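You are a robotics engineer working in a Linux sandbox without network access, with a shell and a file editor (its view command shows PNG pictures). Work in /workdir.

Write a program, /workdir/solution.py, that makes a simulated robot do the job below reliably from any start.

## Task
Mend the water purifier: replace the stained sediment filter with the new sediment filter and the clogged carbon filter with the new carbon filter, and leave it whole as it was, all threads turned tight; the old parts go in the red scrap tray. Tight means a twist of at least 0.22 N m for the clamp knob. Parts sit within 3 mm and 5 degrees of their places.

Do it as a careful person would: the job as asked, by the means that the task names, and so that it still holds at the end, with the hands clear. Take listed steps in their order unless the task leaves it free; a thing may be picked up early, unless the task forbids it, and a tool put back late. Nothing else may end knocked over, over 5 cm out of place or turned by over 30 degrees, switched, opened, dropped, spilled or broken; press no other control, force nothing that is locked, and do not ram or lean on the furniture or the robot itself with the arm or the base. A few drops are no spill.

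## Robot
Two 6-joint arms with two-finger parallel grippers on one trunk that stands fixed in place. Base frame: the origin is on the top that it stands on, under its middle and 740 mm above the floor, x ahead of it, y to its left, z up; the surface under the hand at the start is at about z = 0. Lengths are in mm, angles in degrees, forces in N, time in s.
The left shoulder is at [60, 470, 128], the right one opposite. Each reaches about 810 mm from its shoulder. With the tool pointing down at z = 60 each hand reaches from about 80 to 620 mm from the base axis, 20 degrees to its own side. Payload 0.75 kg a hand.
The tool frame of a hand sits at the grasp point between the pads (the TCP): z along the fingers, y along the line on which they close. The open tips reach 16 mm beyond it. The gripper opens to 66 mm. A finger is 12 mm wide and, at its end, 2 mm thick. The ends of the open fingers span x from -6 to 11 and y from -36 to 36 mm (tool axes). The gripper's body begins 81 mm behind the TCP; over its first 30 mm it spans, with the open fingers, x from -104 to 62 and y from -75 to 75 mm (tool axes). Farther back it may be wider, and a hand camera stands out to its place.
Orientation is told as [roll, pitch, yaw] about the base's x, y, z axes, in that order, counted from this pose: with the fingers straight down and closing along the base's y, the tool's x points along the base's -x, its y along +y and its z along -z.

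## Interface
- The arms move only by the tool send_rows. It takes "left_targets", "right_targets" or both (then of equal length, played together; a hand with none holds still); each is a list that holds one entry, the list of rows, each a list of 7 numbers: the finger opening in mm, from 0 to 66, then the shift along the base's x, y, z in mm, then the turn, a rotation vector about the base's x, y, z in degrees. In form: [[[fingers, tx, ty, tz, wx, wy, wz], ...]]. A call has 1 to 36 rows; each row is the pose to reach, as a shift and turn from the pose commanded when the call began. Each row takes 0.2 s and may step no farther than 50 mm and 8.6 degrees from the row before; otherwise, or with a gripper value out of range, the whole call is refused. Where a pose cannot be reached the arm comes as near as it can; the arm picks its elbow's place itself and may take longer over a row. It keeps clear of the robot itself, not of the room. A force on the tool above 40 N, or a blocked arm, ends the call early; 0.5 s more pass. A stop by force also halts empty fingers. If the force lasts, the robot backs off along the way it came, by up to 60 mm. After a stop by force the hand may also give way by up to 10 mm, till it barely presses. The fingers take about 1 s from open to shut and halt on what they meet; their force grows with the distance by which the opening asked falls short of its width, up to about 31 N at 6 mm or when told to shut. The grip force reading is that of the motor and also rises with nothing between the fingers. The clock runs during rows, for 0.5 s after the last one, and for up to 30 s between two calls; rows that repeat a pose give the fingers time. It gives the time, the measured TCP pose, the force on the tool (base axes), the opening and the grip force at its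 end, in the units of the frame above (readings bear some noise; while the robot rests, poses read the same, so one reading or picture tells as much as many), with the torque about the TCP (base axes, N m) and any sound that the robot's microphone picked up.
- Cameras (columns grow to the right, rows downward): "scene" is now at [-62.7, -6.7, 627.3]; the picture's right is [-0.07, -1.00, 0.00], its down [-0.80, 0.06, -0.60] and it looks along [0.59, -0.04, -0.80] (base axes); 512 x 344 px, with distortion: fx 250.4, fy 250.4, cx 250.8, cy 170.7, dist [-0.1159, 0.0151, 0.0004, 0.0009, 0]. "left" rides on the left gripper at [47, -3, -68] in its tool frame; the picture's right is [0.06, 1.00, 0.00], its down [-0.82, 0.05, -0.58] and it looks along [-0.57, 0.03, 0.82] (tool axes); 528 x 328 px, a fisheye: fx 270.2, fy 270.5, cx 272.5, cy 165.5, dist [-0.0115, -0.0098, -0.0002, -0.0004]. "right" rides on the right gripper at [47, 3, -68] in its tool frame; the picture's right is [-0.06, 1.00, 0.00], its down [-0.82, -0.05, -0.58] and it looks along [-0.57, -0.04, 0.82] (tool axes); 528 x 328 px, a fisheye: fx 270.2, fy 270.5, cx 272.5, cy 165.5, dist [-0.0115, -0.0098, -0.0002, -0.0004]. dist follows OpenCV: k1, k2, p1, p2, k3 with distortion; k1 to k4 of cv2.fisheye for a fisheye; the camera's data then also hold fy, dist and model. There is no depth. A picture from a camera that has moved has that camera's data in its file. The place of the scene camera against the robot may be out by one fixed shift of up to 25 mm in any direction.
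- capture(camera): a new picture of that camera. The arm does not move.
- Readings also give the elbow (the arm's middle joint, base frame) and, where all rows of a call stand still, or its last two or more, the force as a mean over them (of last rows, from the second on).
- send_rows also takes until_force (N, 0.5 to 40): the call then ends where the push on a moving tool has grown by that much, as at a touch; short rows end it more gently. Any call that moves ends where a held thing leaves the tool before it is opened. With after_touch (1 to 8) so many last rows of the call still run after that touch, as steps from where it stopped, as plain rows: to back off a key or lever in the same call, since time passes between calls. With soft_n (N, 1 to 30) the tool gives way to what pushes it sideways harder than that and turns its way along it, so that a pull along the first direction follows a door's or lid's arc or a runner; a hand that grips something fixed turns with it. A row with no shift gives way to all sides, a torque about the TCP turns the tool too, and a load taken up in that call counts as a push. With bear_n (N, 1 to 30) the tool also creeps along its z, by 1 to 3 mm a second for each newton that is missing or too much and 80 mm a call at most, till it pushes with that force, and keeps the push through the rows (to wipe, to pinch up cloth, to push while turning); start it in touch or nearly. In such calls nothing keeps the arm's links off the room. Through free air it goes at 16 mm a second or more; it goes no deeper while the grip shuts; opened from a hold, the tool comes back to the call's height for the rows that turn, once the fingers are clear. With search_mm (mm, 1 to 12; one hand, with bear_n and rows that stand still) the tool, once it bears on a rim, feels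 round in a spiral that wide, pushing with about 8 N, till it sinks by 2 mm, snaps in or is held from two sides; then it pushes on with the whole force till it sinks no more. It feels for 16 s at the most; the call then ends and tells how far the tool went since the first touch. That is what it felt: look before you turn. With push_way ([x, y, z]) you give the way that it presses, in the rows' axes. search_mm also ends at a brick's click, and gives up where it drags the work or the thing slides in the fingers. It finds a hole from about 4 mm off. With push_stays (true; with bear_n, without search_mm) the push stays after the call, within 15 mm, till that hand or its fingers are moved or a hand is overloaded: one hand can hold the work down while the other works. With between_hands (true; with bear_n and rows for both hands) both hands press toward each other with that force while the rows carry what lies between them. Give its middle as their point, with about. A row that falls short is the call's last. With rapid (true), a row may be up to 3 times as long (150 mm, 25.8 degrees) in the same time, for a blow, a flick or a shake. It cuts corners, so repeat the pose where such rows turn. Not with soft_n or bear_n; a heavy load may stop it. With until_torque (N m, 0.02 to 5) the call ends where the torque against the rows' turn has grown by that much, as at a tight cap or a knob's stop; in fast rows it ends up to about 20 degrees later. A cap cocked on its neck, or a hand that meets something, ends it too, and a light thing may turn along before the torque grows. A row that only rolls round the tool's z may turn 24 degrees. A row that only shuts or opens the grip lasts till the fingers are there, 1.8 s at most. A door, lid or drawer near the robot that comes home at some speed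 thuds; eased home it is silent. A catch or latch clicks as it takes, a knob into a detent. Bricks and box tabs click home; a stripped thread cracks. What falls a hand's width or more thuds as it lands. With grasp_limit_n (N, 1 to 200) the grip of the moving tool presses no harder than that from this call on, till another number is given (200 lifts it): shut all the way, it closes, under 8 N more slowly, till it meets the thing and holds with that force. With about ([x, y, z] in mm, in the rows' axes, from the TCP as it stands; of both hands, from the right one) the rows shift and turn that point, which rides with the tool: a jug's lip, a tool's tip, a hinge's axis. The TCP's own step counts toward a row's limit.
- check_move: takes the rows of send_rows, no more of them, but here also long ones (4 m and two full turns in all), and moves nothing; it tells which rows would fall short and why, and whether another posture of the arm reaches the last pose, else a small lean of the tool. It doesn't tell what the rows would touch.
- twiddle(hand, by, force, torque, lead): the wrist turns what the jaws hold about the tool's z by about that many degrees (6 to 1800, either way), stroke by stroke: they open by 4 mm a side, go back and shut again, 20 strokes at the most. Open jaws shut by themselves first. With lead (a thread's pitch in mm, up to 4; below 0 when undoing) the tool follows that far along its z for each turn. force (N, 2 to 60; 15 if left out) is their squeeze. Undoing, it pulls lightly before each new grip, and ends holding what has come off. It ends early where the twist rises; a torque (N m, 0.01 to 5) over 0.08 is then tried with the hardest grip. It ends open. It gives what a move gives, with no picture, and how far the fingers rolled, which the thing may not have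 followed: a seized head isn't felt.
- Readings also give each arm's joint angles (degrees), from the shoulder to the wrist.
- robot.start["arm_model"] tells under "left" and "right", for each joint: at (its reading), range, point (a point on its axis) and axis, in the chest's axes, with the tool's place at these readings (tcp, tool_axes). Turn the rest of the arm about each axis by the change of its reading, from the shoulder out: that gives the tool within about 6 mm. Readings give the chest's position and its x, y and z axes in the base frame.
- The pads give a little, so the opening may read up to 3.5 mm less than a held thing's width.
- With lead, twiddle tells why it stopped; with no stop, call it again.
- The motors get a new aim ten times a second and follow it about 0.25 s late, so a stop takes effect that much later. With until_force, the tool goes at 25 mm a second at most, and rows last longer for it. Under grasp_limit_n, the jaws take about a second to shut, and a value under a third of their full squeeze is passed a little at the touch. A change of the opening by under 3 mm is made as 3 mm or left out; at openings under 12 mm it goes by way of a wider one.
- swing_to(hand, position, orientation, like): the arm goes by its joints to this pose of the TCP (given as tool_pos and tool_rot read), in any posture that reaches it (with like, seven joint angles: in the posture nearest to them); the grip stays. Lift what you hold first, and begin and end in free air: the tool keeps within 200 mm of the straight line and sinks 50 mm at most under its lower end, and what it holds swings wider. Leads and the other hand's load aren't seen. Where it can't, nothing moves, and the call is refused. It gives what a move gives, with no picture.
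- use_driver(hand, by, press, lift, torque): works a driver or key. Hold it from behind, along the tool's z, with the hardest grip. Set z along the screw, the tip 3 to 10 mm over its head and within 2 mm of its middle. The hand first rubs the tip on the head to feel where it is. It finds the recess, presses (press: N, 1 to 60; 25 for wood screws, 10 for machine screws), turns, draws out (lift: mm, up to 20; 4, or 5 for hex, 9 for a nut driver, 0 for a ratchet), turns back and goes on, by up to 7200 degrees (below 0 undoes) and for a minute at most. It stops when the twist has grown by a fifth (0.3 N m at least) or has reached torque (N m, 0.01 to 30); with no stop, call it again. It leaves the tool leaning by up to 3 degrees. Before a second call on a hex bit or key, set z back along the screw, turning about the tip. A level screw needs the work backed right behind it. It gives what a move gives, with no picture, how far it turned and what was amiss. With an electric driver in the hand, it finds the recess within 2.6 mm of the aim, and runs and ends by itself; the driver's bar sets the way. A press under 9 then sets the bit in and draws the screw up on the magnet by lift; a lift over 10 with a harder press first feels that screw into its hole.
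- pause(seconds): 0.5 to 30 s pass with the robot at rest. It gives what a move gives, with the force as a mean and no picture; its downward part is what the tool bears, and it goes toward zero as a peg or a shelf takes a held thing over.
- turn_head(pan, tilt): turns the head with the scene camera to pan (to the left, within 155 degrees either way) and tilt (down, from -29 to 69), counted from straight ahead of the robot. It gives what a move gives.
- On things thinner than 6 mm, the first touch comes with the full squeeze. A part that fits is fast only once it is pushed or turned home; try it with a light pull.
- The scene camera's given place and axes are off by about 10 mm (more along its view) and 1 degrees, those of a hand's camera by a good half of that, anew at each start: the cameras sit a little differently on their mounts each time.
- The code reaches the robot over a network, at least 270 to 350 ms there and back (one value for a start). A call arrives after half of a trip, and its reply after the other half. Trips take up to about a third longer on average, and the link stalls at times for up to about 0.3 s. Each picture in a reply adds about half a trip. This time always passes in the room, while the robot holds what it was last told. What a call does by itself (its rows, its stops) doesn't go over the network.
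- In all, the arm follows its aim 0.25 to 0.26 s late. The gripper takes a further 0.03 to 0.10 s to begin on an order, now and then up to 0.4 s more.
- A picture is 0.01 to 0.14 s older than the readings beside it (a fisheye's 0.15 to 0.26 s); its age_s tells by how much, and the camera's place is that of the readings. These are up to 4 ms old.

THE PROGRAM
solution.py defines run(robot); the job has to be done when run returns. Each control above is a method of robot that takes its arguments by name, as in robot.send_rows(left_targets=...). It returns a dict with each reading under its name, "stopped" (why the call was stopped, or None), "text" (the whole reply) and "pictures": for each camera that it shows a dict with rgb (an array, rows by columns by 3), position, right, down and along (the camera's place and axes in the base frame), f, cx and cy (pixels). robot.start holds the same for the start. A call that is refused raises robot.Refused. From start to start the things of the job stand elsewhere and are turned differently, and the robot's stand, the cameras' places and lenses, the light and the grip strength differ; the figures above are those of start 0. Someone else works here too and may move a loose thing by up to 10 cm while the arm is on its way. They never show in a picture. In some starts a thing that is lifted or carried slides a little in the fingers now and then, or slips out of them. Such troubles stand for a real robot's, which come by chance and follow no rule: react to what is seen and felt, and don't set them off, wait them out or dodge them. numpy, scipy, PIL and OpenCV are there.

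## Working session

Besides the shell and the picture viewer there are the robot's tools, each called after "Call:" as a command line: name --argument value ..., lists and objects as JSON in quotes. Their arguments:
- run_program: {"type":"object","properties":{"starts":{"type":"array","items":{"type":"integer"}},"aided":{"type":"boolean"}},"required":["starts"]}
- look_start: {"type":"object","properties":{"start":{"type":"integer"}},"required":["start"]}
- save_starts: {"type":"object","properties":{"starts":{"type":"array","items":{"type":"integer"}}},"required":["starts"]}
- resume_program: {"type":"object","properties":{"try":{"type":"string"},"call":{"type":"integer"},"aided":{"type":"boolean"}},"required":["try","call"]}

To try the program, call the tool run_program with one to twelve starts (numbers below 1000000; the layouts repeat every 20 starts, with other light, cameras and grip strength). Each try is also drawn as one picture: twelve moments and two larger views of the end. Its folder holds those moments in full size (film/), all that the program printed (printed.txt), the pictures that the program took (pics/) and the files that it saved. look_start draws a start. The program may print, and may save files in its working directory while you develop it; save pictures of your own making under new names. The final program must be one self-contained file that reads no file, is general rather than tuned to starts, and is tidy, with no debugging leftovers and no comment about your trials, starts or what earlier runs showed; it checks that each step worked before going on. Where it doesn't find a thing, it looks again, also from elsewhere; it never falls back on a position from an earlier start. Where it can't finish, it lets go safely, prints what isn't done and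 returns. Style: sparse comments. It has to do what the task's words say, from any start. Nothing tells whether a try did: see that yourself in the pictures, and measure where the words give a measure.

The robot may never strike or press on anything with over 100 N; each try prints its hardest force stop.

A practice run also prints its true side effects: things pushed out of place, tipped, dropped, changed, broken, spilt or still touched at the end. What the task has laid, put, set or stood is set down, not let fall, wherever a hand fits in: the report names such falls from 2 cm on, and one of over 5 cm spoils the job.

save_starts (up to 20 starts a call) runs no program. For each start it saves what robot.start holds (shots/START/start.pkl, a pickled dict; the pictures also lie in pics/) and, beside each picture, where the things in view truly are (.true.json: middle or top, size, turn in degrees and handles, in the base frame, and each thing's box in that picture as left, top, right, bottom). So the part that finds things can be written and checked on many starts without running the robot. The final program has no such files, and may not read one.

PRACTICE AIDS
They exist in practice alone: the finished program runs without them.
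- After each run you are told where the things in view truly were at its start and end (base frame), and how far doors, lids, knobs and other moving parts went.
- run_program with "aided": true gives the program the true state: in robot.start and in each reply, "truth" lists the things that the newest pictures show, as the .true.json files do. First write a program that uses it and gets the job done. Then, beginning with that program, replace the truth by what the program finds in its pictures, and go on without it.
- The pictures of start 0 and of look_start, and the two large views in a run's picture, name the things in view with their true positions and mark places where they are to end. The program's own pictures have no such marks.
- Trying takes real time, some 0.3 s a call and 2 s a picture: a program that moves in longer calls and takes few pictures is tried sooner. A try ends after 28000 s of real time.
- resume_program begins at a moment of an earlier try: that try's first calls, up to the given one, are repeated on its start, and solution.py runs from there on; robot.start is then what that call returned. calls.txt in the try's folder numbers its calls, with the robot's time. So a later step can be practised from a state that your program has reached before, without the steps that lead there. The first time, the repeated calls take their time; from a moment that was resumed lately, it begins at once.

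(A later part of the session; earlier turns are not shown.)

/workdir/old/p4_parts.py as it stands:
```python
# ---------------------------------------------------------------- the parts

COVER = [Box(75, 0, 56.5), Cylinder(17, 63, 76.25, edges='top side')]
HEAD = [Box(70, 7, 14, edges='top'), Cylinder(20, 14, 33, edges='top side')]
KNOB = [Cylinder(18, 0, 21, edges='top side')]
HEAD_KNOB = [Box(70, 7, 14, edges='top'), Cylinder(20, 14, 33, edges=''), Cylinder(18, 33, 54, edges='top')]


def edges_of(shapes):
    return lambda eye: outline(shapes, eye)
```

Call:
resume_program --try "runs/022_start14" --call 301 --aided true

```text
start 14: the program crashed; ended at 857 s after 21 calls; force stops 0; side effects: none; picture: runs/023_start14/film.png
truly, at the start (base frame, mm): water purifier middle [304.0, -10.0, 83.0], turned -70.0 degrees; new sediment filter middle [364.0, 335.0, 54.0], turned 40.0 degrees; new carbon filter middle [383.0, 266.0, 54.0], turned -89.0 degrees; purifier cover middle [295.0, 16.0, 164.0], turned -70.0 degrees; stained sediment filter middle [246.0, 39.0, 76.0], turned -70.0 degrees; clogged carbon filter middle [272.0, -33.0, 76.0], turned -70.0 degrees; scrap top [324.0, -313.0, 4.0], turned -116.0 degrees; red scrap tray middle [324.0, -313.0, 15.0], turned -116.0 degrees; purple spares tray middle [382.0, 302.0, 7.0], turned -89.0 degrees; purifier leaflet middle [603.0, -51.0, 133.0], turned -88.0 degrees
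truly, at the end (base frame, mm): water purifier middle [304.0, -10.0, 83.0], turned -70.0 degrees; new sediment filter middle [246.0, 39.0, 76.0], turned 73.0 degrees; new carbon filter middle [271.0, -32.0, 76.0], turned -124.0 degrees; mineral filter middle [318.0, 64.0, 76.0], turned -69.0 degrees; filter head middle [295.0, 17.0, 136.0], turned -71.0 degrees; purifier cover middle [34.0, -210.0, 39.0], turned -78.0 degrees; clamp knob middle [18.0, 207.0, 11.0], turned -94.0 degrees; stained sediment filter middle [368.0, -302.0, 54.0], turned -178.0 degrees; clogged carbon filter middle [291.0, -329.0, 54.0], turned -148.0 degrees; red scrap tray middle [324.0, -313.0, 15.0], turned -116.0 degrees; purple spares tray middle [382.0, 302.0, 7.0], turned -89.0 degrees; blue shorts middle [511.0, 528.0, 34.0], its own corners (two of the hem, then the upper outer ends) [[521.0, 574.0, 1.0], [392.0, 565.0, 1.0], [393.0, 460.0, 6.0], [541.0, 435.0, 2.0]], the middle of its top edge [435.0, 508.0, 1.0], 18% lying open
      look #305 l clamp knob FAIL q0.84 c0.18 0.3s [ 21.5 210. ] y-17.1 d [0. 0.] skew [-0.2 -0.3] rise -6.1 clamknob[18, 207, 11]y-94t0
      spot #308 clamp knob FAIL q0.00 c0.00 0.2s [ 21.5 210.    0. ] y-17 clamknob[18, 207, 11]y-94t0
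      spot #310 clamp knob ok q0.61 c0.99 0.2s [-80.6 238.9   0. ] y-17 clamknob[18, 207, 11]y-94t0
      look #313 l clamp knob FAIL q0.32 c0.00 0.3s [-80.6 238.9] y-17.1 d [0. 0.] skew [-0.2 -0.3] rise -6.1 clamknob[18, 207, 11]y-94t0
      spot #316 clamp knob ok q0.58 c0.98 0.2s [-81.  238.9   0. ] y-17 clamknob[18, 207, 11]y-94t0
      look #319 l clamp knob FAIL q0.47 c0.00 0.3s [-81.  238.9] y-17.1 d [0. 0.] skew [-0.2 -0.3] rise -6.1 clamknob[18, 207, 11]y-94t0
      spot #322 clamp knob ok q0.57 c0.98 0.2s [-81.2 204.6   0. ] y-17 clamknob[18, 207, 11]y-94t0
Traceback (most recent call last):
  File "solution.py", line 1396, in run
    job.fit_knob(); checkpoint(job,'knobon')
    ~~~~~~~~~~~~^^
  File "solution.py", line 1293, in fit_knob
    self.pick(hand, self.knob, 22, hand.tilt_for(point + Z * 15, yaw))
    ~~~~~~~~~^^^^^^^^^^^^^^^^^^^^^^^^^^^^^^^^^^^^^^^^^^^^^^^^^^^^^^^^^
  File "solution.py", line 1022, in pick
    self.sight(hand, self.host(thing))
    ~~~~~~~~~~^^^^^^^^^^^^^^^^^^^^^^^^
  File "solution.py", line 854, in sight
    raise Trouble(f'the {hand.name} hand cannot make out the {thing.name}')
<run_path>.Trouble: the left hand cannot make out the clamp knob
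```

```bash
cd /workdir; ls dev runs | head -80; wc -l dev/p*_*.py; cat dev/p0_head.py dev/p1_geom.py dev/p2_pic.py
```

```text
dev:
a1.py
a10.py
a11.py
a12.py
a13.py
a14.py
a2.py
a3.py
a4.py
a5.py
a6.py
a7.py
a8.py
a9.py
cam.py
dbg.py
e1.py
e10.py
e11.py
e12.py
e13.py
e14.py
e15.py
e16.py
e17.py
e2.py
e3.py
e4.py
e5.py
e6.py
e7.py
e8.py
e9.py
lib0.py
ov.py
p0_head.py
p1_geom.py
p2_pic.py
p3_fit.py
p4_parts.py
p5_hand.py
p6_job.py
p7_steps.py
pr.sh
sub.py
tools.py
trace.py
zoom.py

runs:
002_start1
003_start0
004_start0
005_start6
006_start6
007_start6
008_start0
008_start6
009_start1
010_start0
011_start1
012_start14
013_start14
014_start14
015_start14
016_start14
016_start16
016_start2
016_start5
017_start16
017_start2
017_start36
018_start14
018_start5
019_start14
020_start14
021_start14
022_start14
023_start14
   15 dev/p0_head.py
  111 dev/p1_geom.py
  113 dev/p2_pic.py
  278 dev/p3_fit.py
   57 dev/p4_parts.py
  225 dev/p5_hand.py
  259 dev/p6_job.py
  250 dev/p7_steps.py
 1308 total
"""Replace the sediment and carbon filters of the water purifier.

Poses are 4 x 4 matrices in mm; angles are in degrees. The arms' readings are too coarse for this
job, so every part is measured in the hand's camera by fitting its outline to the picture.
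"""
import copy
import functools
import itertools

import cv2
import numpy as np
from scipy import ndimage
from scipy.optimize import least_squares
from scipy.spatial.transform import Rotation

# ---------------------------------------------------------------- geometry

X, Y, Z = np.eye(3)
DOWN = np.diag([-1.0, 1.0, -1.0])
SHOULDER = {'left': np.array([60.0, 470.0, 128.0]), 'right': np.array([60.0, -470.0, 128.0])}
OTHER = {'left': 'right', 'right': 'left'}
WRIST_TO_TCP = 199.7
ARM_SPAN = 605.9
inv = np.linalg.inv
norm = np.linalg.norm


def rot(vector):
    return cv2.Rodrigues(np.radians(np.asarray(vector, float)))[0]


def rotvec(R):
    return np.degrees(Rotation.from_matrix(R).as_rotvec())


def pose(p=(0, 0, 0), R=None):
    T = np.eye(4)
    T[:3, 3] = p
    if R is not None:
        T[:3, :3] = R
    return T


def upright(x, y, z=0.0, yaw=0.0):
    return pose((x, y, z), rot(Z * yaw))


def shifted(T, by):
    return pose(by) @ T


def apply(T, points):
    return np.asarray(points, float) @ T[:3, :3].T + T[:3, 3]


def unit(v):
    return v / (norm(v, axis=-1, keepdims=True) + 1e-12)


def wrap(angle, period=360.0):
    return (angle + period / 2) % period - period / 2


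def heading(v):
    return np.degrees(np.arctan2(v[1], v[0]))


def yaw_of(T):
    return heading(T[:3, 0])


def lean_of(T):
    return np.degrees(np.arccos(np.clip(T[2, 2], -1, 1)))


def align(a, b):
    """The smallest rotation that takes direction a to direction b."""
    axis = np.cross(a, b)
    return rot(unit(axis) * np.degrees(np.arctan2(norm(axis), np.dot(a, b))))


def bearing(hand, p):
    return heading(np.asarray(p)[:2] - SHOULDER[hand][:2])


def pointing(yaw, tilt=0.0):
    """Fingers down, their tips swung forward by tilt along the heading yaw."""
    return rot(Z * yaw) @ rot(-Y * tilt) @ DOWN


def slack(hand, T):
    """How far the wrist is from the arm's full stretch at this tool pose."""
    return ARM_SPAN - norm(T[:3, 3] - T[:3, 2] * WRIST_TO_TCP - SHOULDER[hand])


def joints(hand, T):
    """The six joint angles of a tool pose, elbow up."""
    wrist = T[:3, 3] - T[:3, 2] * WRIST_TO_TCP - SHOULDER[hand]
    upper, crank = np.hypot(59.6, 300), np.degrees(np.arctan2(59.6, 300))
    bend = np.arccos(np.clip((wrist @ wrist - upper ** 2 - 300 ** 2) / (600 * upper), -1, 1))
    raised = np.arctan2(norm(wrist[:2]), wrist[2]) - np.arctan2(300 * np.sin(bend), upper + 300 * np.cos(bend))
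    forearm = rot(Z * heading(wrist)) @ rot(Y * np.degrees(raised + bend))
    return np.array([heading(wrist), np.degrees(raised) - crank, np.degrees(bend) + crank,
                     *Rotation.from_matrix(forearm.T @ T[:3, :3]).as_euler('ZYZ', degrees=True)])


def tool_at(hand, q):
    upper = rot(Z * q[0]) @ rot(Y * q[1])
    forearm = upper @ rot(Y * q[2])
    R = forearm @ rot(Z * q[3]) @ rot(Y * q[4]) @ rot(Z * q[5])
    return pose(SHOULDER[hand] + upper @ [59.6, 0, 300] + forearm[:, 2] * 300 + R[:, 2] * WRIST_TO_TCP, R)


def spin_of(hand, T):
    """The tool's turn about the vertical, counted from the arm's own plane."""
    flat = align(T[:3, 2], -Z) @ T[:3, :3]
    return wrap(heading(-flat[:, 0]) - bearing(hand, T[:3, 3] - T[:3, 2] * WRIST_TO_TCP))


def between(hand, A, B, share):
    """A pose on the straight way from A to B that keeps the wrist within its range."""
    p, z = A[:3, 3] + (B[:3, 3] - A[:3, 3]) * share, unit(A[:3, 2] + (B[:3, 2] - A[:3, 2]) * share)
    first, last = (bearing(hand, T[:3, 3] - T[:3, 2] * WRIST_TO_TCP) + spin_of(hand, T) for T in (A, B))
    return pose(p, align(-Z, z) @ pointing(first + (last - first) * share))


# ---------------------------------------------------------------- pictures

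# Hue and its tolerance, then the ranges of saturation and of brightness.
TINTS = {'blue': (214, 14, 0.38, 1, 0.12, 1), 'red': (2, 9, 0.33, 1, 0.2, 1), 'purple': (282, 25, 0.17, 0.5, 0.25, 1),
         'green': (132, 25, 0.25, 1, 0.08, 1), 'pink': (322, 22, 0.14, 0.7, 0.2, 1), 'brown': (27, 12, 0.3, 1, 0.08, 1),
         'white': (0, 180, 0, 0.2, 0.5, 1), 'grey': (0, 180, 0, 0.22, 0.14, 0.9), 'black': (0, 180, 0, 1, 0, 0.22)}


class Picture:
    def __init__(self, data):
        self.rgb = data['rgb'].astype(np.float32)
        self.smooth = cv2.GaussianBlur(self.rgb, (0, 0), 0.8)
        self.focal = np.array([data['f'], data['fy']])
        self.centre = np.array([data['cx'], data['cy']])
        self.dist = np.asarray(data['dist'], float)
        self.fisheye = data['model'] == 'fisheye'
        u, _, vt = np.linalg.svd(np.array([data['right'], data['down'], data['along']]).T)
        self.pose = pose(data['position'], u @ vt)
        self.size = self.rgb.shape[1::-1]
        cols, rows = np.meshgrid(np.arange(self.size[0]), np.arange(self.size[1]))
        radius = np.hypot(cols - self.centre[0], rows - self.centre[1])
        self.clear = (cols > 2) & (rows > 2) & (cols < self.size[0] - 3) & (rows < self.size[1] - 3)
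        if self.fisheye:
            self.clear &= radius < 268

    def project(self, P):
        """Camera frame to pixels."""
        k = self.dist
        if self.fisheye:
            r = np.hypot(P[..., 0], P[..., 1]) + 1e-9
            angle = np.arctan2(r, P[..., 2])
            t = np.minimum(angle, 1.4) ** 2
            gain = angle * (1 + t * (k[0] + t * (k[1] + t * (k[2] + t * k[3])))) / r
        else:
            depth = np.maximum(P[..., 2], 1.0)
            t = np.minimum((P[..., 0] ** 2 + P[..., 1] ** 2) / depth ** 2, 3.0)
            gain = (1 + t * (k[0] + t * (k[1] + t * k[4]))) / depth
        return P[..., :2] * gain[..., None] * self.focal + self.centre

    def rays(self, pixels):
        """Pixels to unit directions in the camera frame."""
        xy = (np.asarray(pixels, float) - self.centre) / self.focal
        seen = norm(xy, axis=-1) + 1e-9
        k = self.dist if self.fisheye else self.dist[[0, 1, 4, 4]] * [1, 1, 1, 0]
        r = seen
        for _ in range(12):
            t = r * r
            r = seen / (1 + t * (k[0] + t * (k[1] + t * (k[2] + t * k[3]))))
        angle = r if self.fisheye else np.arctan(r)
        return np.concatenate([xy * (np.sin(angle) / seen)[..., None], np.cos(angle)[..., None]], -1)

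    def shows(self, uv):
        cols = np.clip(np.rint(uv[..., 0]).astype(int), 0, self.size[0] - 1)
        rows = np.clip(np.rint(uv[..., 1]).astype(int), 0, self.size[1] - 1)
        return self.clear[rows, cols]

    def colours(self, uv):
        flat = np.asarray(uv, np.float32).reshape(len(uv), -1, 2)
        found = cv2.remap(self.smooth, flat, None, cv2.INTER_LINEAR, borderMode=cv2.BORDER_REPLICATE)
        return found.reshape(*np.shape(uv)[:-1], 3)

    def outline(self, points, tangents):
        """Pixels and picture normals of edge points given in the camera frame."""
        uv = self.project(points)
        along = unit(self.project(points + 0.2 * tangents) - uv)
        return uv, along[:, ::-1] * [1, -1]

    def crossings(self, uv, normals, reach, sign=0):
        """Offsets and strengths (0 to 1) of the picture's edges along each normal."""
        steps = np.arange(-reach - 1, reach + 1.01, 0.5)
        line = uv[:, None] + steps[:, None] * normals[:, None]
        aside = normals[:, None, ::-1] * [1.5, -1.5]
        profile = (self.colours(line) + self.colours(line + aside) + self.colours(line - aside)) / 3
        change = profile[:, 2:] - profile[:, :-2]
        slope = norm(change, axis=-1)
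        slope[np.reshape(sign, (-1, 1)) * change.sum(-1) < 0] = 0
        before, at, after = slope[:, :-2], slope[:, 1:-1], slope[:, 2:]
        peak = (at >= before) & (at > after) & self.shows(line[:, 2:-2])
        offsets = steps[2:-2] + 0.25 * (before - after) / np.minimum(before - 2 * at + after, -1e-6) * peak
        contrast = np.maximum(at - 1.5, 0) / (profile[:, 2:-2].mean(-1) + 30)
        return offsets, peak * contrast / (contrast + 0.08)

    def tints(self):
        """How well each pixel matches each tint, from 0 to 1."""
        hue, saturation, value = cv2.split(cv2.cvtColor(self.smooth / 255, cv2.COLOR_RGB2HSV))
        beyond = [np.max([(np.abs(wrap(hue - middle)) - tolerance) / 10, (pale - saturation) / 0.08,
                          (saturation - deep) / 0.08, (dark - value) / 0.1, (value - bright) / 0.12], 0)
                  for middle, tolerance, pale, deep, dark, bright in TINTS.values()]
        return np.where(self.clear, np.clip(1 - np.array(beyond), 0, 1), 0.35)

    def sample(self, maps, layers, points):
        """Values of stacked maps at points given in the camera frame."""
        uv = np.rint(self.project(points.astype(np.float32))).astype(int)
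        return maps[layers, np.clip(uv[..., 1], 0, self.size[1] - 1), np.clip(uv[..., 0], 0, self.size[0] - 1)]

    def edge_maps(self):
        """Nearness to an edge, for each of eight directions of its normal."""
        soft = cv2.GaussianBlur(self.rgb, (0, 0), 1.2)
        dx, dy = (cv2.Sobel(soft, cv2.CV_32F, i, 1 - i, scale=1 / 8) for i in (1, 0))
        light = soft.mean(-1) + 30
        maps = []
        for a in np.arange(8) * np.pi / 8:
            across = norm(dx * np.cos(a) + dy * np.sin(a), axis=-1)
            along = norm(dy * np.cos(a) - dx * np.sin(a), axis=-1)
            contrast = (np.maximum(across - 1.5 * along - 1.0, 0) / light).astype(np.float32)
            strength = contrast / (contrast + 0.06) * self.clear
            strength = cv2.GaussianBlur(cv2.dilate(strength, np.ones((3, 3))), (0, 0), 1.5)
            maps.append(np.where(self.clear, strength, 0.2))
        return np.array(maps, np.float32)
```

```bash
cd /workdir; cat dev/p3_fit.py dev/p4_parts.py
```

```text
# ---------------------------------------------------------------- outline fitting

def line(a, b, spacing):
    a, b = np.asarray(a, float), np.asarray(b, float)
    n = max(2, int(norm(b - a) / spacing))
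    return a + (b - a) * ((np.arange(n) + 0.5) / n)[:, None], np.tile(unit(b - a), (n, 1))


class Cylinder:
    def __init__(self, radius, z0, z1, at=(0, 0), edges='top side foot', solid=True):
        self.radius, self.z0, self.z1, self.edges, self.solid = radius, z0, z1, edges, solid
        self.at = np.array([*at, 0.0])

    def rim(self, z, n=24):
        a = np.arange(n) * 2 * np.pi / n
        out = np.stack([np.cos(a), np.sin(a), 0 * a], 1)
        return self.at + self.radius * out + Z * z, np.cross(Z, out)

    def corners(self):
        return np.vstack([self.rim(self.z0)[0], self.rim(self.z1)[0]])

    def gap(self, points):
        return norm((points - self.at)[..., :2], axis=-1) - self.radius

    def outline(self, eye):
        n = int(max(12, 2.2 * self.radius))
        parts = [self.rim(z, n) for z, name in ((self.z1, 'top'), (self.z0, 'foot')) if name in self.edges]
        toward = eye - self.at
        distance = norm(toward[:2])
        if 'back' in self.edges:
            points, tangents = self.rim(self.z1, n)
            away = ((points - self.at) * (eye - points))[:, :2].sum(1) < 0
            parts.append((points[away], tangents[away]))
        if 'side' in self.edges and distance > self.radius + 2:
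            for side in (1, -1):
                a = np.arctan2(toward[1], toward[0]) + side * np.arccos(self.radius / distance)
                p = self.at + self.radius * np.array([np.cos(a), np.sin(a), 0])
                parts.append(line(p + Z * self.z0, p + Z * self.z1, 4.0))
        return parts

    def crossing(self, points, rays):
        p, d = (points - self.at)[:, :2], rays[:, :2]
        a, b = (d * d).sum(1) + 1e-9, (p * d).sum(1)
        root = np.sqrt(np.maximum(b * b - a * ((p * p).sum(1) - (self.radius - 0.3) ** 2), 0))
        return (-b - root) / a, (-b + root) / a


class Box:
    def __init__(self, half, z0, z1, at=(0, 0), edges='top side foot', solid=True, chamfer=3.0):
        self.half, self.z0, self.z1, self.edges, self.solid = np.ones(2) * half, z0, z1, edges, solid
        self.at, self.chamfer = np.array([*at, 0.0]), chamfer

    @property
    def plan(self):
        return self.at + np.array([[1, 1, 0], [-1, 1, 0], [-1, -1, 0], [1, -1, 0]]) * [*self.half, 0]

    def corners(self):
        return np.array([a + (b - a) * s + Z * z for a, b in zip(self.plan, np.roll(self.plan, 1, 0))
                         for s in np.arange(0, 1, 0.1) for z in (self.z0, self.z1)])

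    def gap(self, points):
        return norm(np.maximum(np.abs((points - self.at)[..., :2]) - self.half, 0), axis=-1)

    def outline(self, eye):
        parts = []
        for a, b in zip(self.plan, np.roll(self.plan, -1, 0)):
            cut = unit(b - a) * self.chamfer
            for z, name in ((self.z1, 'top'), (self.z0, 'foot')):
                if name in self.edges:
                    parts.append(line(a + cut + Z * z, b - cut + Z * z, 4.0 if name == 'top' else 7.0))
            if 'side' in self.edges:
                parts.append(line(a + Z * self.z0, a + Z * self.z1, 6.0))
        return parts

    def crossing(self, points, rays):
        p, d = (points - self.at)[:, :2], rays[:, :2] + 1e-9
        a, b = (0.3 - self.half - p) / d, (self.half - 0.3 - p) / d
        return np.minimum(a, b).max(1), np.maximum(a, b).min(1)


class Model:
    """Solids and coloured spots about an origin at the thing's foot. It looks alike after a turn by period."""

    def __init__(self, shapes, spots, period):
        self.shapes, self.spots, self.period = shapes, spots, period
        corners = np.vstack([shape.corners() for shape in shapes])
        self.radius, self.height = norm(corners[:, :2], axis=1).max(), corners[:, 2].max()

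    def joined(self, other, at):
        shapes = [copy.copy(shape) for shape in other.shapes]
        for shape in shapes:
            shape.at, shape.z0, shape.z1 = shape.at + [*at[:2], 0], shape.z0 + at[2], shape.z1 + at[2]
        return Model(self.shapes + shapes, self.spots + [(tint, points + at) for tint, points in other.spots], self.period)

    def visible(self, points, eye):
        rays = eye - points + 1e-9
        seen = np.ones(len(points), bool)
        for shape in self.shapes:
            if shape.solid:
                first, last = shape.crossing(points, rays)
                low, high = np.sort([(z - points[:, 2]) / rays[:, 2] for z in (shape.z0 + 0.3, shape.z1 - 0.3)], 0)
                seen &= np.maximum(np.maximum(first, low), 0) >= np.minimum(np.minimum(last, high), 1)
        return seen

    def edges(self, eye):
        """Points and tangents of the edges that can be seen from eye."""
        points, tangents = (np.vstack(column) for column in zip(*(e for shape in self.shapes for e in shape.outline(eye))))
        seen = self.visible(points, eye)
        return points[seen], tangents[seen]

    def dots(self, eye):
        """The spots that can be seen from eye, and for each the index of its tint."""
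        points = np.vstack([points for _, points in self.spots])
        tints = np.concatenate([[list(TINTS).index(tint)] * len(points) for tint, points in self.spots])
        seen = self.visible(points, eye)
        return points[seen], tints[seen]


def hide(picture, polygon, margin=3):
    mask = np.zeros(picture.clear.shape, np.uint8)
    corners = [np.rint(np.clip(polygon, -2000, 2000)).astype(np.int32)]
    cv2.fillPoly(mask, corners, 1)
    cv2.polylines(mask, corners, True, 1, 2 * margin)
    picture.clear = picture.clear & (mask == 0)


def hide_shapes(picture, shapes, T, margin=3):
    for shape in shapes:
        uv = picture.project(apply(T, shape.corners())).astype(np.float32)
        hide(picture, cv2.convexHull(uv)[:, 0], margin)


def nudged(T, step):
    return T @ pose(step[:3], rot(step[3:]))


def difference(A, B):
    D = inv(A) @ B
    return np.concatenate([D[:3, 3], rotvec(D[:3, :3])])


def refine(picture, edges, T, prior, spread, reaches=(7, 4, 2.5, 2), sign=0):
    """Pull the pose T (camera frame) onto the picture's edges. Gives it, its share of matched edge and their count."""
    weight = 1 / np.asarray(spread, float) ** 2
    for reach in reaches:
        points, tangents = edges(inv(T)[:3, 3])
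        uv, normals = picture.outline(apply(T, points), tangents @ T[:3, :3].T)
        shown = picture.shows(uv)
        if shown.sum() < 8:
            return T, 0.0, 0
        points, uv, normals = points[shown], uv[shown], normals[shown]
        offsets, strengths = picture.crossings(uv, normals, reach, sign)
        index = np.arange(len(uv))
        for width in (reach * 0.7, reach * 0.45, reach * 0.3):
            moved = ((picture.project(apply(T, points)) - uv) * normals).sum(1)
            slopes = np.stack([((picture.project(apply(nudged(T, step), points)) - uv) * normals).sum(1) - moved
                               for step in np.eye(6) * 0.05], 1) / 0.05
            gaps = offsets - moved[:, None]
            votes = strengths / (1 + (gaps / width) ** 2)
            best = votes.argmax(1)
            gap, strength = gaps[index, best], strengths[index, best]
            trust = strength / (1 + (gap / width) ** 2) ** 2 / max(width, 1.0) ** 2
            T = nudged(T, np.linalg.solve(slopes.T @ (slopes * trust[:, None]) + np.diag(weight),
                                          slopes.T @ (trust * gap) - weight * difference(prior, T)))
    matched = np.minimum(strength / 0.45, 1) * np.exp(-0.5 * (gap / 1.0) ** 2)
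    return T, matched.mean(), len(matched)


def slide(picture, edges, T, window, keep):
    """The best shifts of the outline across the picture, as (score, pose)."""
    points, tangents = edges(inv(T)[:3, 3])
    placed = apply(T, points)
    uv, normals = picture.outline(placed, tangents @ T[:3, :3].T)
    near = (placed[:, 2] > 0) & (np.abs(uv - np.divide(picture.size, 2)) < np.divide(picture.size, 2) + window).all(1)
    if near.sum() < 8:
        return []
    uv, normals = uv[near], normals[near]
    way = np.rint(np.arctan2(normals[:, 1], normals[:, 0]) / np.pi * 8).astype(int) % 8
    steps = np.arange(-window, window + 1, 2)
    cols, rows = (np.clip(np.rint(uv[:, i, None] + steps).astype(int), 0, picture.size[i] - 1) for i in (0, 1))
    score = (picture.edge_maps[way[:, None, None], rows[:, :, None], cols[:, None, :]] - 0.2).sum(0) / np.sqrt(len(uv))
    peaks = np.argwhere(score == ndimage.maximum_filter(score, 5))
    middle = np.median(uv, 0)
    found = []
    for r, c in sorted(peaks, key=lambda rc: -score[tuple(rc)])[:keep]:
        turn = align(picture.rays(middle), picture.rays(middle + steps[[c, r]]))
        found.append((score[r, c], pose(R=turn) @ T))
    return found


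def steps(limit, step):
    n = int(np.ceil(limit / step - 0.3))
    return np.linspace(-limit, limit, 2 * n + 1) if n > 0 else np.zeros(1)


def sweep(picture, model, camera, guess, radius, lift, turn, keep, edges=True):
    """Try level poses on a grid round the guess. Gives the best few as (score, pose)."""
    eye = inv(camera)[:3, 3]
    grain = (3 if edges else 6) * norm(apply(guess, Z * model.height) - eye) / picture.focal[0]
    across = steps(radius, grain)
    shifts = np.stack(np.meshgrid(across, across, steps(lift, 2 * grain), indexing='ij'), -1)
    offsets = (shifts @ camera[:3, :3].T)[..., None, :]
    yaws = steps(min(turn, model.period / 2), np.degrees(grain / model.radius) * (1.5 if edges else 2.5))
    scores = []
    for yaw in yaws:
        T = camera @ guess @ pose(R=rot(Z * yaw))
        points, tints = model.dots(inv(T)[:3, 3])
        thin = slice(None, None, len(points) // 50 + 1)
        score = 0.5 * picture.sample(picture.tints, tints[thin], apply(T, points[thin]) + offsets).mean(-1)
        if edges:
            points, tangents = model.edges(inv(T)[:3, 3])
            uv, normals = picture.outline(apply(T, points), tangents @ T[:3, :3].T)
            near = np.flatnonzero((np.abs(uv - picture.centre) < picture.centre + 40).all(1))
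            near = near[::len(near) // 130 + 1]
            ways = np.rint(np.arctan2(normals[near, 1], normals[near, 0]) / np.pi * 8).astype(int) % 8
            score += picture.sample(picture.edge_maps, ways, apply(T, points[near]) + offsets).sum(-1) / max(len(near), 30)
        scores.append(ndimage.gaussian_filter(score, 0 if edges else 1))
    scores = np.array(scores)
    peaks = np.argwhere(scores == ndimage.maximum_filter(scores, 5))
    return [(scores[tuple(i)], shifted(guess, shifts[tuple(i[1:])]) @ pose(R=rot(Z * yaws[i[0]])))
            for i in peaks[np.argsort(-scores[tuple(peaks.T)])[:keep]]]


def tint_share(picture, model, T):
    points, tints = model.dots(inv(T)[:3, 3])
    shown = picture.shows(picture.project(apply(T, points)))
    return picture.sample(picture.tints, tints[shown], apply(T, points[shown])).mean() if shown.sum() > 2 else 0.0


def locate(picture, model, camera, guess, radius, lift, turn, lean):
    """Search a picture for a standing thing. Gives its pose in the camera frame and the shares of matched edge and tint."""
    guesses = [guess]
    near = 25 * norm(apply(camera @ guess, Z * model.height)) / picture.focal[0]
    if radius > near:
        guesses = [T for _, T in sweep(picture, model, camera, guess, radius, 0, turn, 3, edges=False)] + guesses
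    starts = [start for T in guesses for start in sweep(picture, model, camera, T, min(radius, near), lift, turn, 2)]
    spread = [15, 15, lift + 1, lean, lean, 5 if model.period else 0.01]
    fits = []
    for _, T in sorted(starts, key=lambda start: -start[0])[:4]:
        T, share, count = refine(picture, model.edges, camera @ T, camera @ T, spread, reaches=(5, 3.5, 2.5, 2))
        fits.append((T, share * min(count / 30, 1), tint_share(picture, model, T)))
    return max(fits, key=lambda fit: fit[1] + 0.5 * fit[2])


TIP_NEAR, TIP_FAR = np.array([8.69, 0.1, 16.08]), np.array([-1.49, -0.04, 15.91])
FINGER_INSIDE, FINGER_OUTSIDE = np.array([-0.364, 0.101, -1]), np.array([0.18, 0.509, -1])


def finger_outline(opening):
    parts = [line(TIP_NEAR + 20 * FINGER_OUTSIDE, TIP_NEAR + 1.5 * FINGER_OUTSIDE, 1.5),
             line(TIP_NEAR - X, TIP_FAR + X, 1.0),
             line(TIP_FAR + 1.5 * FINGER_INSIDE, TIP_FAR + 45 * FINGER_INSIDE, 2.5)]
    points, tangents = (np.vstack(column) for column in zip(*parts))
    points = points + Y * opening / 2
    return np.vstack([points, points * [1, -1, 1]]), np.vstack([tangents, tangents * [-1, 1, -1]])


def hide_fingers(picture, tool, opening):
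    knuckle = TIP_NEAR + 19 * FINGER_OUTSIDE
    path = [knuckle + Y * 250, knuckle + Y * 60, knuckle, TIP_NEAR, TIP_FAR, TIP_FAR + 80 * FINGER_INSIDE]
    points = np.vstack([np.linspace(a, b, 8) for a, b in zip(path, path[1:])]) + Y * opening / 2
    for side in (1, -1):
        uv = picture.project(apply(tool, points * [1, side, 1]))
        border = picture.centre[0] + side * 400
        hide(picture, np.vstack([uv, [uv[-1, 0], 400], [border, 400], [border, uv[0, 1]]]))


def find_fingers(picture, nominal, opening):
    """The tool's true pose in its camera's frame, from the fingers' outline."""
    edges = lambda eye: finger_outline(opening)
    nominal = nominal @ pose(X * 2.7)
    guesses = [shifted(nominal, Z * depth) for depth in (-14, -7, 0, 7, 14)]
    starts = sorted((s for guess in guesses for s in slide(picture, edges, guess, 36, 2)), key=lambda s: -s[0])
    fits = [refine(picture, edges, pose(T[:3, 3], nominal[:3, :3]), nominal, [5, 5, 7, 0.3, 0.3, 0.4], sign=-1)
            for _, T in starts[:4]]
    return max(fits, key=lambda fit: fit[1])[:2]


# ---------------------------------------------------------------- the parts

def circle(radius, z, n=8):
    return Cylinder(radius, z, z).rim(z, n)[0]


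def square(half, z):
    return np.array([[x, y, z] for x in (-half, 0, half) for y in (-half, 0, half) if x or y], float)


def filter_model(tint):
    spots = np.vstack([circle(5, 100, 4), circle(12, 100), *(circle(22, z, 5) for z in (35, 60))])
    return Model([Cylinder(22, 0, 96, edges='side foot back'), Cylinder(19.25, 96, 100, edges='top'),
                  *(Cylinder(22, z, z, edges='top', solid=False) for z in (74, 86))], [(tint, spots)], 0)


def tray_model(tint, height):
    spots = np.vstack([square(30, 4), square(58, 4), square(69, height * 0.7)[[1, 3, 4, 6]]])
    return Model([Box(75, 0, height, edges='top', solid=False, chamfer=16)], [(tint, spots)], 90)


COVER = Model([Box(75, 0, 56.5), Cylinder(17, 63, 76.25, edges='top side')],
              [('blue', np.vstack([circle(4, 78, 4), circle(11, 78, 12)])),
               ('white', np.vstack([square(35, 56.5), square(66, 56.5)]))], 90)
HEAD = Model([Box(70, 7, 13, edges='top'), Cylinder(20.5, 13, 33), Cylinder(4.6, 33, 33, edges='top', solid=False)],
             [('grey', np.vstack([circle(14, 33, 4), square(45, 13), square(64, 13)]))], 90)
KNOB = Model([Cylinder(18, 0, 21, edges='top side')], [('black', np.vstack([circle(7, 21, 5), circle(13, 21, 10)]))], 0)

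SOCKETS = {'sediment': np.array([-38.0, -38, 26]), 'carbon': np.array([38.0, -38, 26]),
           'membrane': np.array([38.0, 38, 26]), 'mineral': np.array([-38.0, 38, 26])}
HEAD_SEAT, KNOB_SEAT, COVER_SEAT = Z * 119, Z * 152, Z * 125
PITCH, THREAD, SWEEP = 1.25, 7.5, 330.0
BASE = Box(74.5, 0, 26, edges='top', chamfer=8)
TAP, TAP_ANYWHERE = Box((32, 14), 0, 125, (100, 0), '', False), Cylinder(131, 0, 125, (0, 0), '', False)
ROD = Cylinder(4, 26, 164.5, edges='top side')
CLOSED_BODY = Model([BASE, TAP_ANYWHERE, ROD, Box(56, 26, 126, edges='')], [('white', square(69, 26))], 90)
OPEN_BODY = Model([BASE, TAP, ROD, *(Cylinder(27.75, 26, 37.5, at[:2], edges='top') for at in SOCKETS.values())],
                  [('white', square(69, 26))], 360)
OPEN_BODY = OPEN_BODY.joined(filter_model('green'), SOCKETS['membrane']).joined(filter_model('pink'), SOCKETS['mineral'])

ROBOT = [Cylinder(55, 0, 700), *(Cylinder(100, 0, 700, at[:2]) for at in SHOULDER.values())]


class Thing:
    """Something loose. The pads take it at the height contact, where it is about width across."""

    def __init__(self, name, own, contact=0.0, width=0.0):
        self.name, self.own, self.contact, self.width = name, own, contact, width
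        self.pose = upright(300, 0)
        self.parts = {}
        self.views = {}

    @property
    def model(self):
        return functools.reduce(lambda model, part: model.joined(part.own, self.parts[part][:3, 3]), self.parts, self.own)
```

```bash
cd /workdir; cat dev/p5_hand.py
```

```text
# ---------------------------------------------------------------- the hands

PAD = np.array([2.5, 0, 13])
LENS = np.array([47.0, 0, -68])
SIGHT = rot(-Y * 22) @ Z
SLACK = 12.0


class Trouble(Exception):
    pass


class Slipped(Trouble):
    pass


def hull(opening):
    """Points on the outside of the fingers, the gripper's body and the camera, in the tool frame."""
    fingers = [(x, side * (opening / 2 + y), 16 - back) for back in range(0, 90, 14) for side in (1, -1)
               for x in (-3 - 0.36 * back, 10 + 0.18 * back) for y in (0, min(3 + back / 2, 42))]
    body = itertools.product(np.linspace(-104, 62, 7), np.linspace(-75, 75, 7), [-81])
    return np.array([*fingers, *body, *itertools.product((35, 66), (-20, 0, 20), [-60])])


def holding(point, yaw, tilt):
    """The tool pose with the pads at a point."""
    return pose(point, pointing(yaw, tilt)) @ pose(-PAD)


class Hand:
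    """One arm. Its pose is the reading, corrected by what its camera has shown of level things."""

    def __init__(self, robot, name, readings):
        self.robot, self.name, self.readings = robot, name, readings
        self.side = 1 if name == 'left' else -1
        self.opening = 66.0
        self.held, self.grasp = None, np.eye(4)
        self.skew = np.eye(3)
        self.rise = 0.0
        self.aim = DOWN if norm(rotvec(DOWN @ self.reading[:3, :3].T)) < 3 else self.reading[:3, :3]
        self.mount = inv(Picture(robot.start['pictures'][name]).pose) @ self.reading

    def read(self, key):
        return np.asarray(self.readings[f'{self.name}_{key}'], float)

    def call(self, control, **arguments):
        reply = getattr(self.robot, control)(**arguments)
        self.readings.update(reply)
        return reply

    @property
    def reading(self):
        return pose(self.read('tool_pos'), Rotation.from_euler('xyz', self.read('tool_rot'), degrees=True).as_matrix() @ DOWN)

    @property
    def width(self):
        return float(self.read('gripper_width'))

    @property
    def outside(self):
        """Points on the hand and its load, in the tool frame."""
        load = [shape.corners() * [share, share, 1] for shape in self.held.own.shapes for share in (1, 0.6, 0.2)]
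        return np.vstack([hull(self.width), apply(self.grasp, np.vstack(load))])

    def about_wrist(self, T, skew, rise):
        wrist = T[:3, 3] - T[:3, 2] * WRIST_TO_TCP
        swing = rot(Z * bearing(self.name, wrist))
        R = swing @ skew @ swing.T @ T[:3, :3]
        return pose(wrist + R[:, 2] * WRIST_TO_TCP + Z * rise, R)

    @property
    def pose(self):
        return self.about_wrist(self.reading, self.skew, self.rise)

    def level(self, seen, height):
        """Correct the pose by a level thing at a known height, seen at this pose in the tool frame."""
        T = self.reading
        swing = rot(Z * bearing(self.name, T[:3, 3] - T[:3, 2] * WRIST_TO_TCP))
        self.skew = swing.T @ align((T @ seen)[:3, 2], Z) @ swing
        self.rise += height - (self.pose @ seen)[2, 3]

    def send(self, path, **options):
        """Play tool poses as rows. The command keeps the lead that it now has over the reading."""
        now = self.reading
        swing = rot(Z * bearing(self.name, now[:3, 3]))
        lead = swing.T @ self.aim @ now[:3, :3].T @ swing
        rows = []
        for T in path:
            T = self.about_wrist(T, self.skew.T, -self.rise)
            swing = rot(Z * bearing(self.name, T[:3, 3]))
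            aim = swing @ lead @ swing.T @ T[:3, :3]
            turn = rotvec(aim @ self.aim.T)
            if rows and norm(turn) > 1 and norm(turn - rows[-1][4:]) > 180:
                turn = turn - 360 * unit(turn)
            rows.append([self.opening, *(T[:3, 3] - now[:3, 3]), *turn])
        reply = self.call('send_rows', **{f'{self.name}_targets': [np.round(rows, 3).tolist()]}, **options)
        now = self.reading
        if 'now the measured' in (reply['stopped'] or ''):
            aim = now[:3, :3]
        elif reply['stopped'] or norm(rotvec(aim @ now[:3, :3].T)) > 4:
            aim = swing @ lead @ swing.T @ now[:3, :3]
        self.aim = aim
        if self.held and self.width < self.held.width - 12:
            raise Slipped(f'the {self.held.name} slipped out of the fingers')
        return reply

    def roll(self, target, by, climb=0.0, rate=20.0, **options):
        """Turn about the tool's own axis, starting from the pose target."""
        n = int(np.ceil(abs(by) / rate))
        shares = [*(np.arange(1, n + 1) / n), 1.0]
        return self.send([shifted(target, Z * climb * s) @ pose(R=rot(Z * by * s)) for s in shares], **options)

    def way(self, stations, step):
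        """Rows through these poses, slower at both ends."""
        legs = list(zip([self.pose, *stations], stations))
        marks = np.cumsum([0] + [max(norm(B[:3, 3] - A[:3, 3]) / step,
                                     4 * norm(difference(A, between(self.name, A, B, 0.25))[3:]) / 7, 0.01) for A, B in legs])
        n = int(np.ceil(1.3 * marks[-1]))
        shares = np.arange(1, n + 1) / n
        places = np.interp(shares - 0.3 * np.sin(2 * np.pi * shares) / (2 * np.pi), marks / marks[-1], range(len(marks)))
        return [between(self.name, *legs[int(at)], at % 1) for at in np.minimum(places, len(legs) - 1e-6)]

    def wiggle(self, target, size=0.9, rows=12):
        """A fading shake of each joint, which frees it from its friction."""
        q = joints(self.name, target)
        rest = tool_at(self.name, q)
        return [target @ inv(rest) @ tool_at(self.name, q + np.array([1, 1, -1, 1, -1, 1]) * a * (-1) ** i)
                for i, a in enumerate(np.linspace(size, 0.1, rows))]

    def go(self, target, step=25.0, wiggle=False, via=(), **options):
        path = self.way([*via, target], step) + (self.wiggle(target) if wiggle else []) + [target]
        while True:
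            reply = self.send(path[:36], **options)
            if len(path) <= 36 or reply['stopped']:
                return reply
            path = path[36:]
            path = self.way(path[:1], step) + path[1:]

    def settle(self, target, within=0.6, tries=5, step=25.0):
        for _ in range(tries):
            off = target[:3, 3] - self.pose[:3, 3]
            if norm(off * [1, 1, 0.35]) < within and norm(difference(self.pose, target)[3:]) < within:
                break
            self.go(target, step, wiggle=True)

    def grip(self, opening):
        self.opening = float(opening)
        return self.send([self.pose] * 3)

    def reachable(self, T):
        """The pose, drawn back toward the shoulder as far as the arm's span asks."""
        back = -(rot(Z * bearing(self.name, T[:3, 3])) @ X)
        for _ in range(60):
            if slack(self.name, T) > SLACK / 2:
                break
            T = shifted(T, 5 * back)
        return T

    def travel(self, target, height):
        """Up to a safe height, across, and down to the target."""
        start = self.pose
        for T in (shifted(T, Z * max(height - T[2, 3], 0)) for T in (start, target)):
            if min(norm(difference(T, end)) for end in (start, target)) > 8:
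                self.go(self.reachable(T), 32)
        self.go(target, 32 if target[2, 3] > height - 8 else 20)

    def tilt_for(self, point, yaw):
        """The least tilt with which the pads reach a point."""
        for tilt in range(50):
            if slack(self.name, holding(point, yaw, tilt)) > SLACK:
                return tilt
        return 90

    def viewpoint(self, point, distance):
        for tilt in range(0, 60, 2):
            R = pointing(bearing(self.name, point), tilt)
            T = pose(point - R @ (LENS + distance * SIGHT), R)
            if slack(self.name, T) > SLACK:
                break
        return T

    def picture(self):
        picture = Picture(self.robot.capture(camera=self.name)['pictures'][self.name])
        hide_fingers(picture, self.mount, self.width)
        return picture

    def calibrate(self):
        picture = Picture(self.robot.capture(camera=self.name)['pictures'][self.name])
        self.mount, share = find_fingers(picture, inv(picture.pose) @ self.reading, self.width)
        return share

    def look(self, thing, radius=12, lift=6, turn=4, picture=None):
        """Measure a standing thing near its last place. Tells whether it is there."""
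        picture, model = picture or self.picture(), thing.model
        if self.held:
            hide_shapes(picture, self.held.own.shapes, self.mount @ self.grasp)
        T, share, tint = locate(picture, model, self.mount @ inv(self.pose), thing.pose, radius, lift, turn,
                                4 if model.period and not self.held else 1.5)
        seen = inv(self.mount) @ T
        if share < 0.5 or tint < 0.45 or lean_of(self.pose @ seen) > 8:
            return False
        self.level(seen, thing.pose[2, 3])
        T = self.pose @ seen
        thing.pose = upright(*T[:3, 3], yaw_of(T))
        thing.views[self.name] = thing.pose, self.skew, self.rise
        return True

    def recall(self, thing):
        """Take up again what this hand last measured at a thing."""
        if self.name in thing.views:
            thing.pose, self.skew, self.rise = thing.views[self.name]

    def inspect(self, picture=None):
        """Measure how the held thing sits in the fingers. Tells whether it could be seen."""
        picture = picture or self.picture()
        model = self.held.own
        guesses = [self.mount @ pose(PAD + Z * slid) @ pose(R=rot(Y * swing)) @ pose(-PAD) @ self.grasp
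                   for slid in (0, 5) for swing in (0, -4, 4)]
        spread = [5, 5, 8, 6, 6, 6 if model.period else 0.01]
        T, share, count = max((refine(picture, model.edges, guess, guess, spread) for guess in guesses), key=lambda fit: fit[1])
        if share > 0.45:
            self.grasp = inv(self.mount) @ T
        return share > 0.45
```

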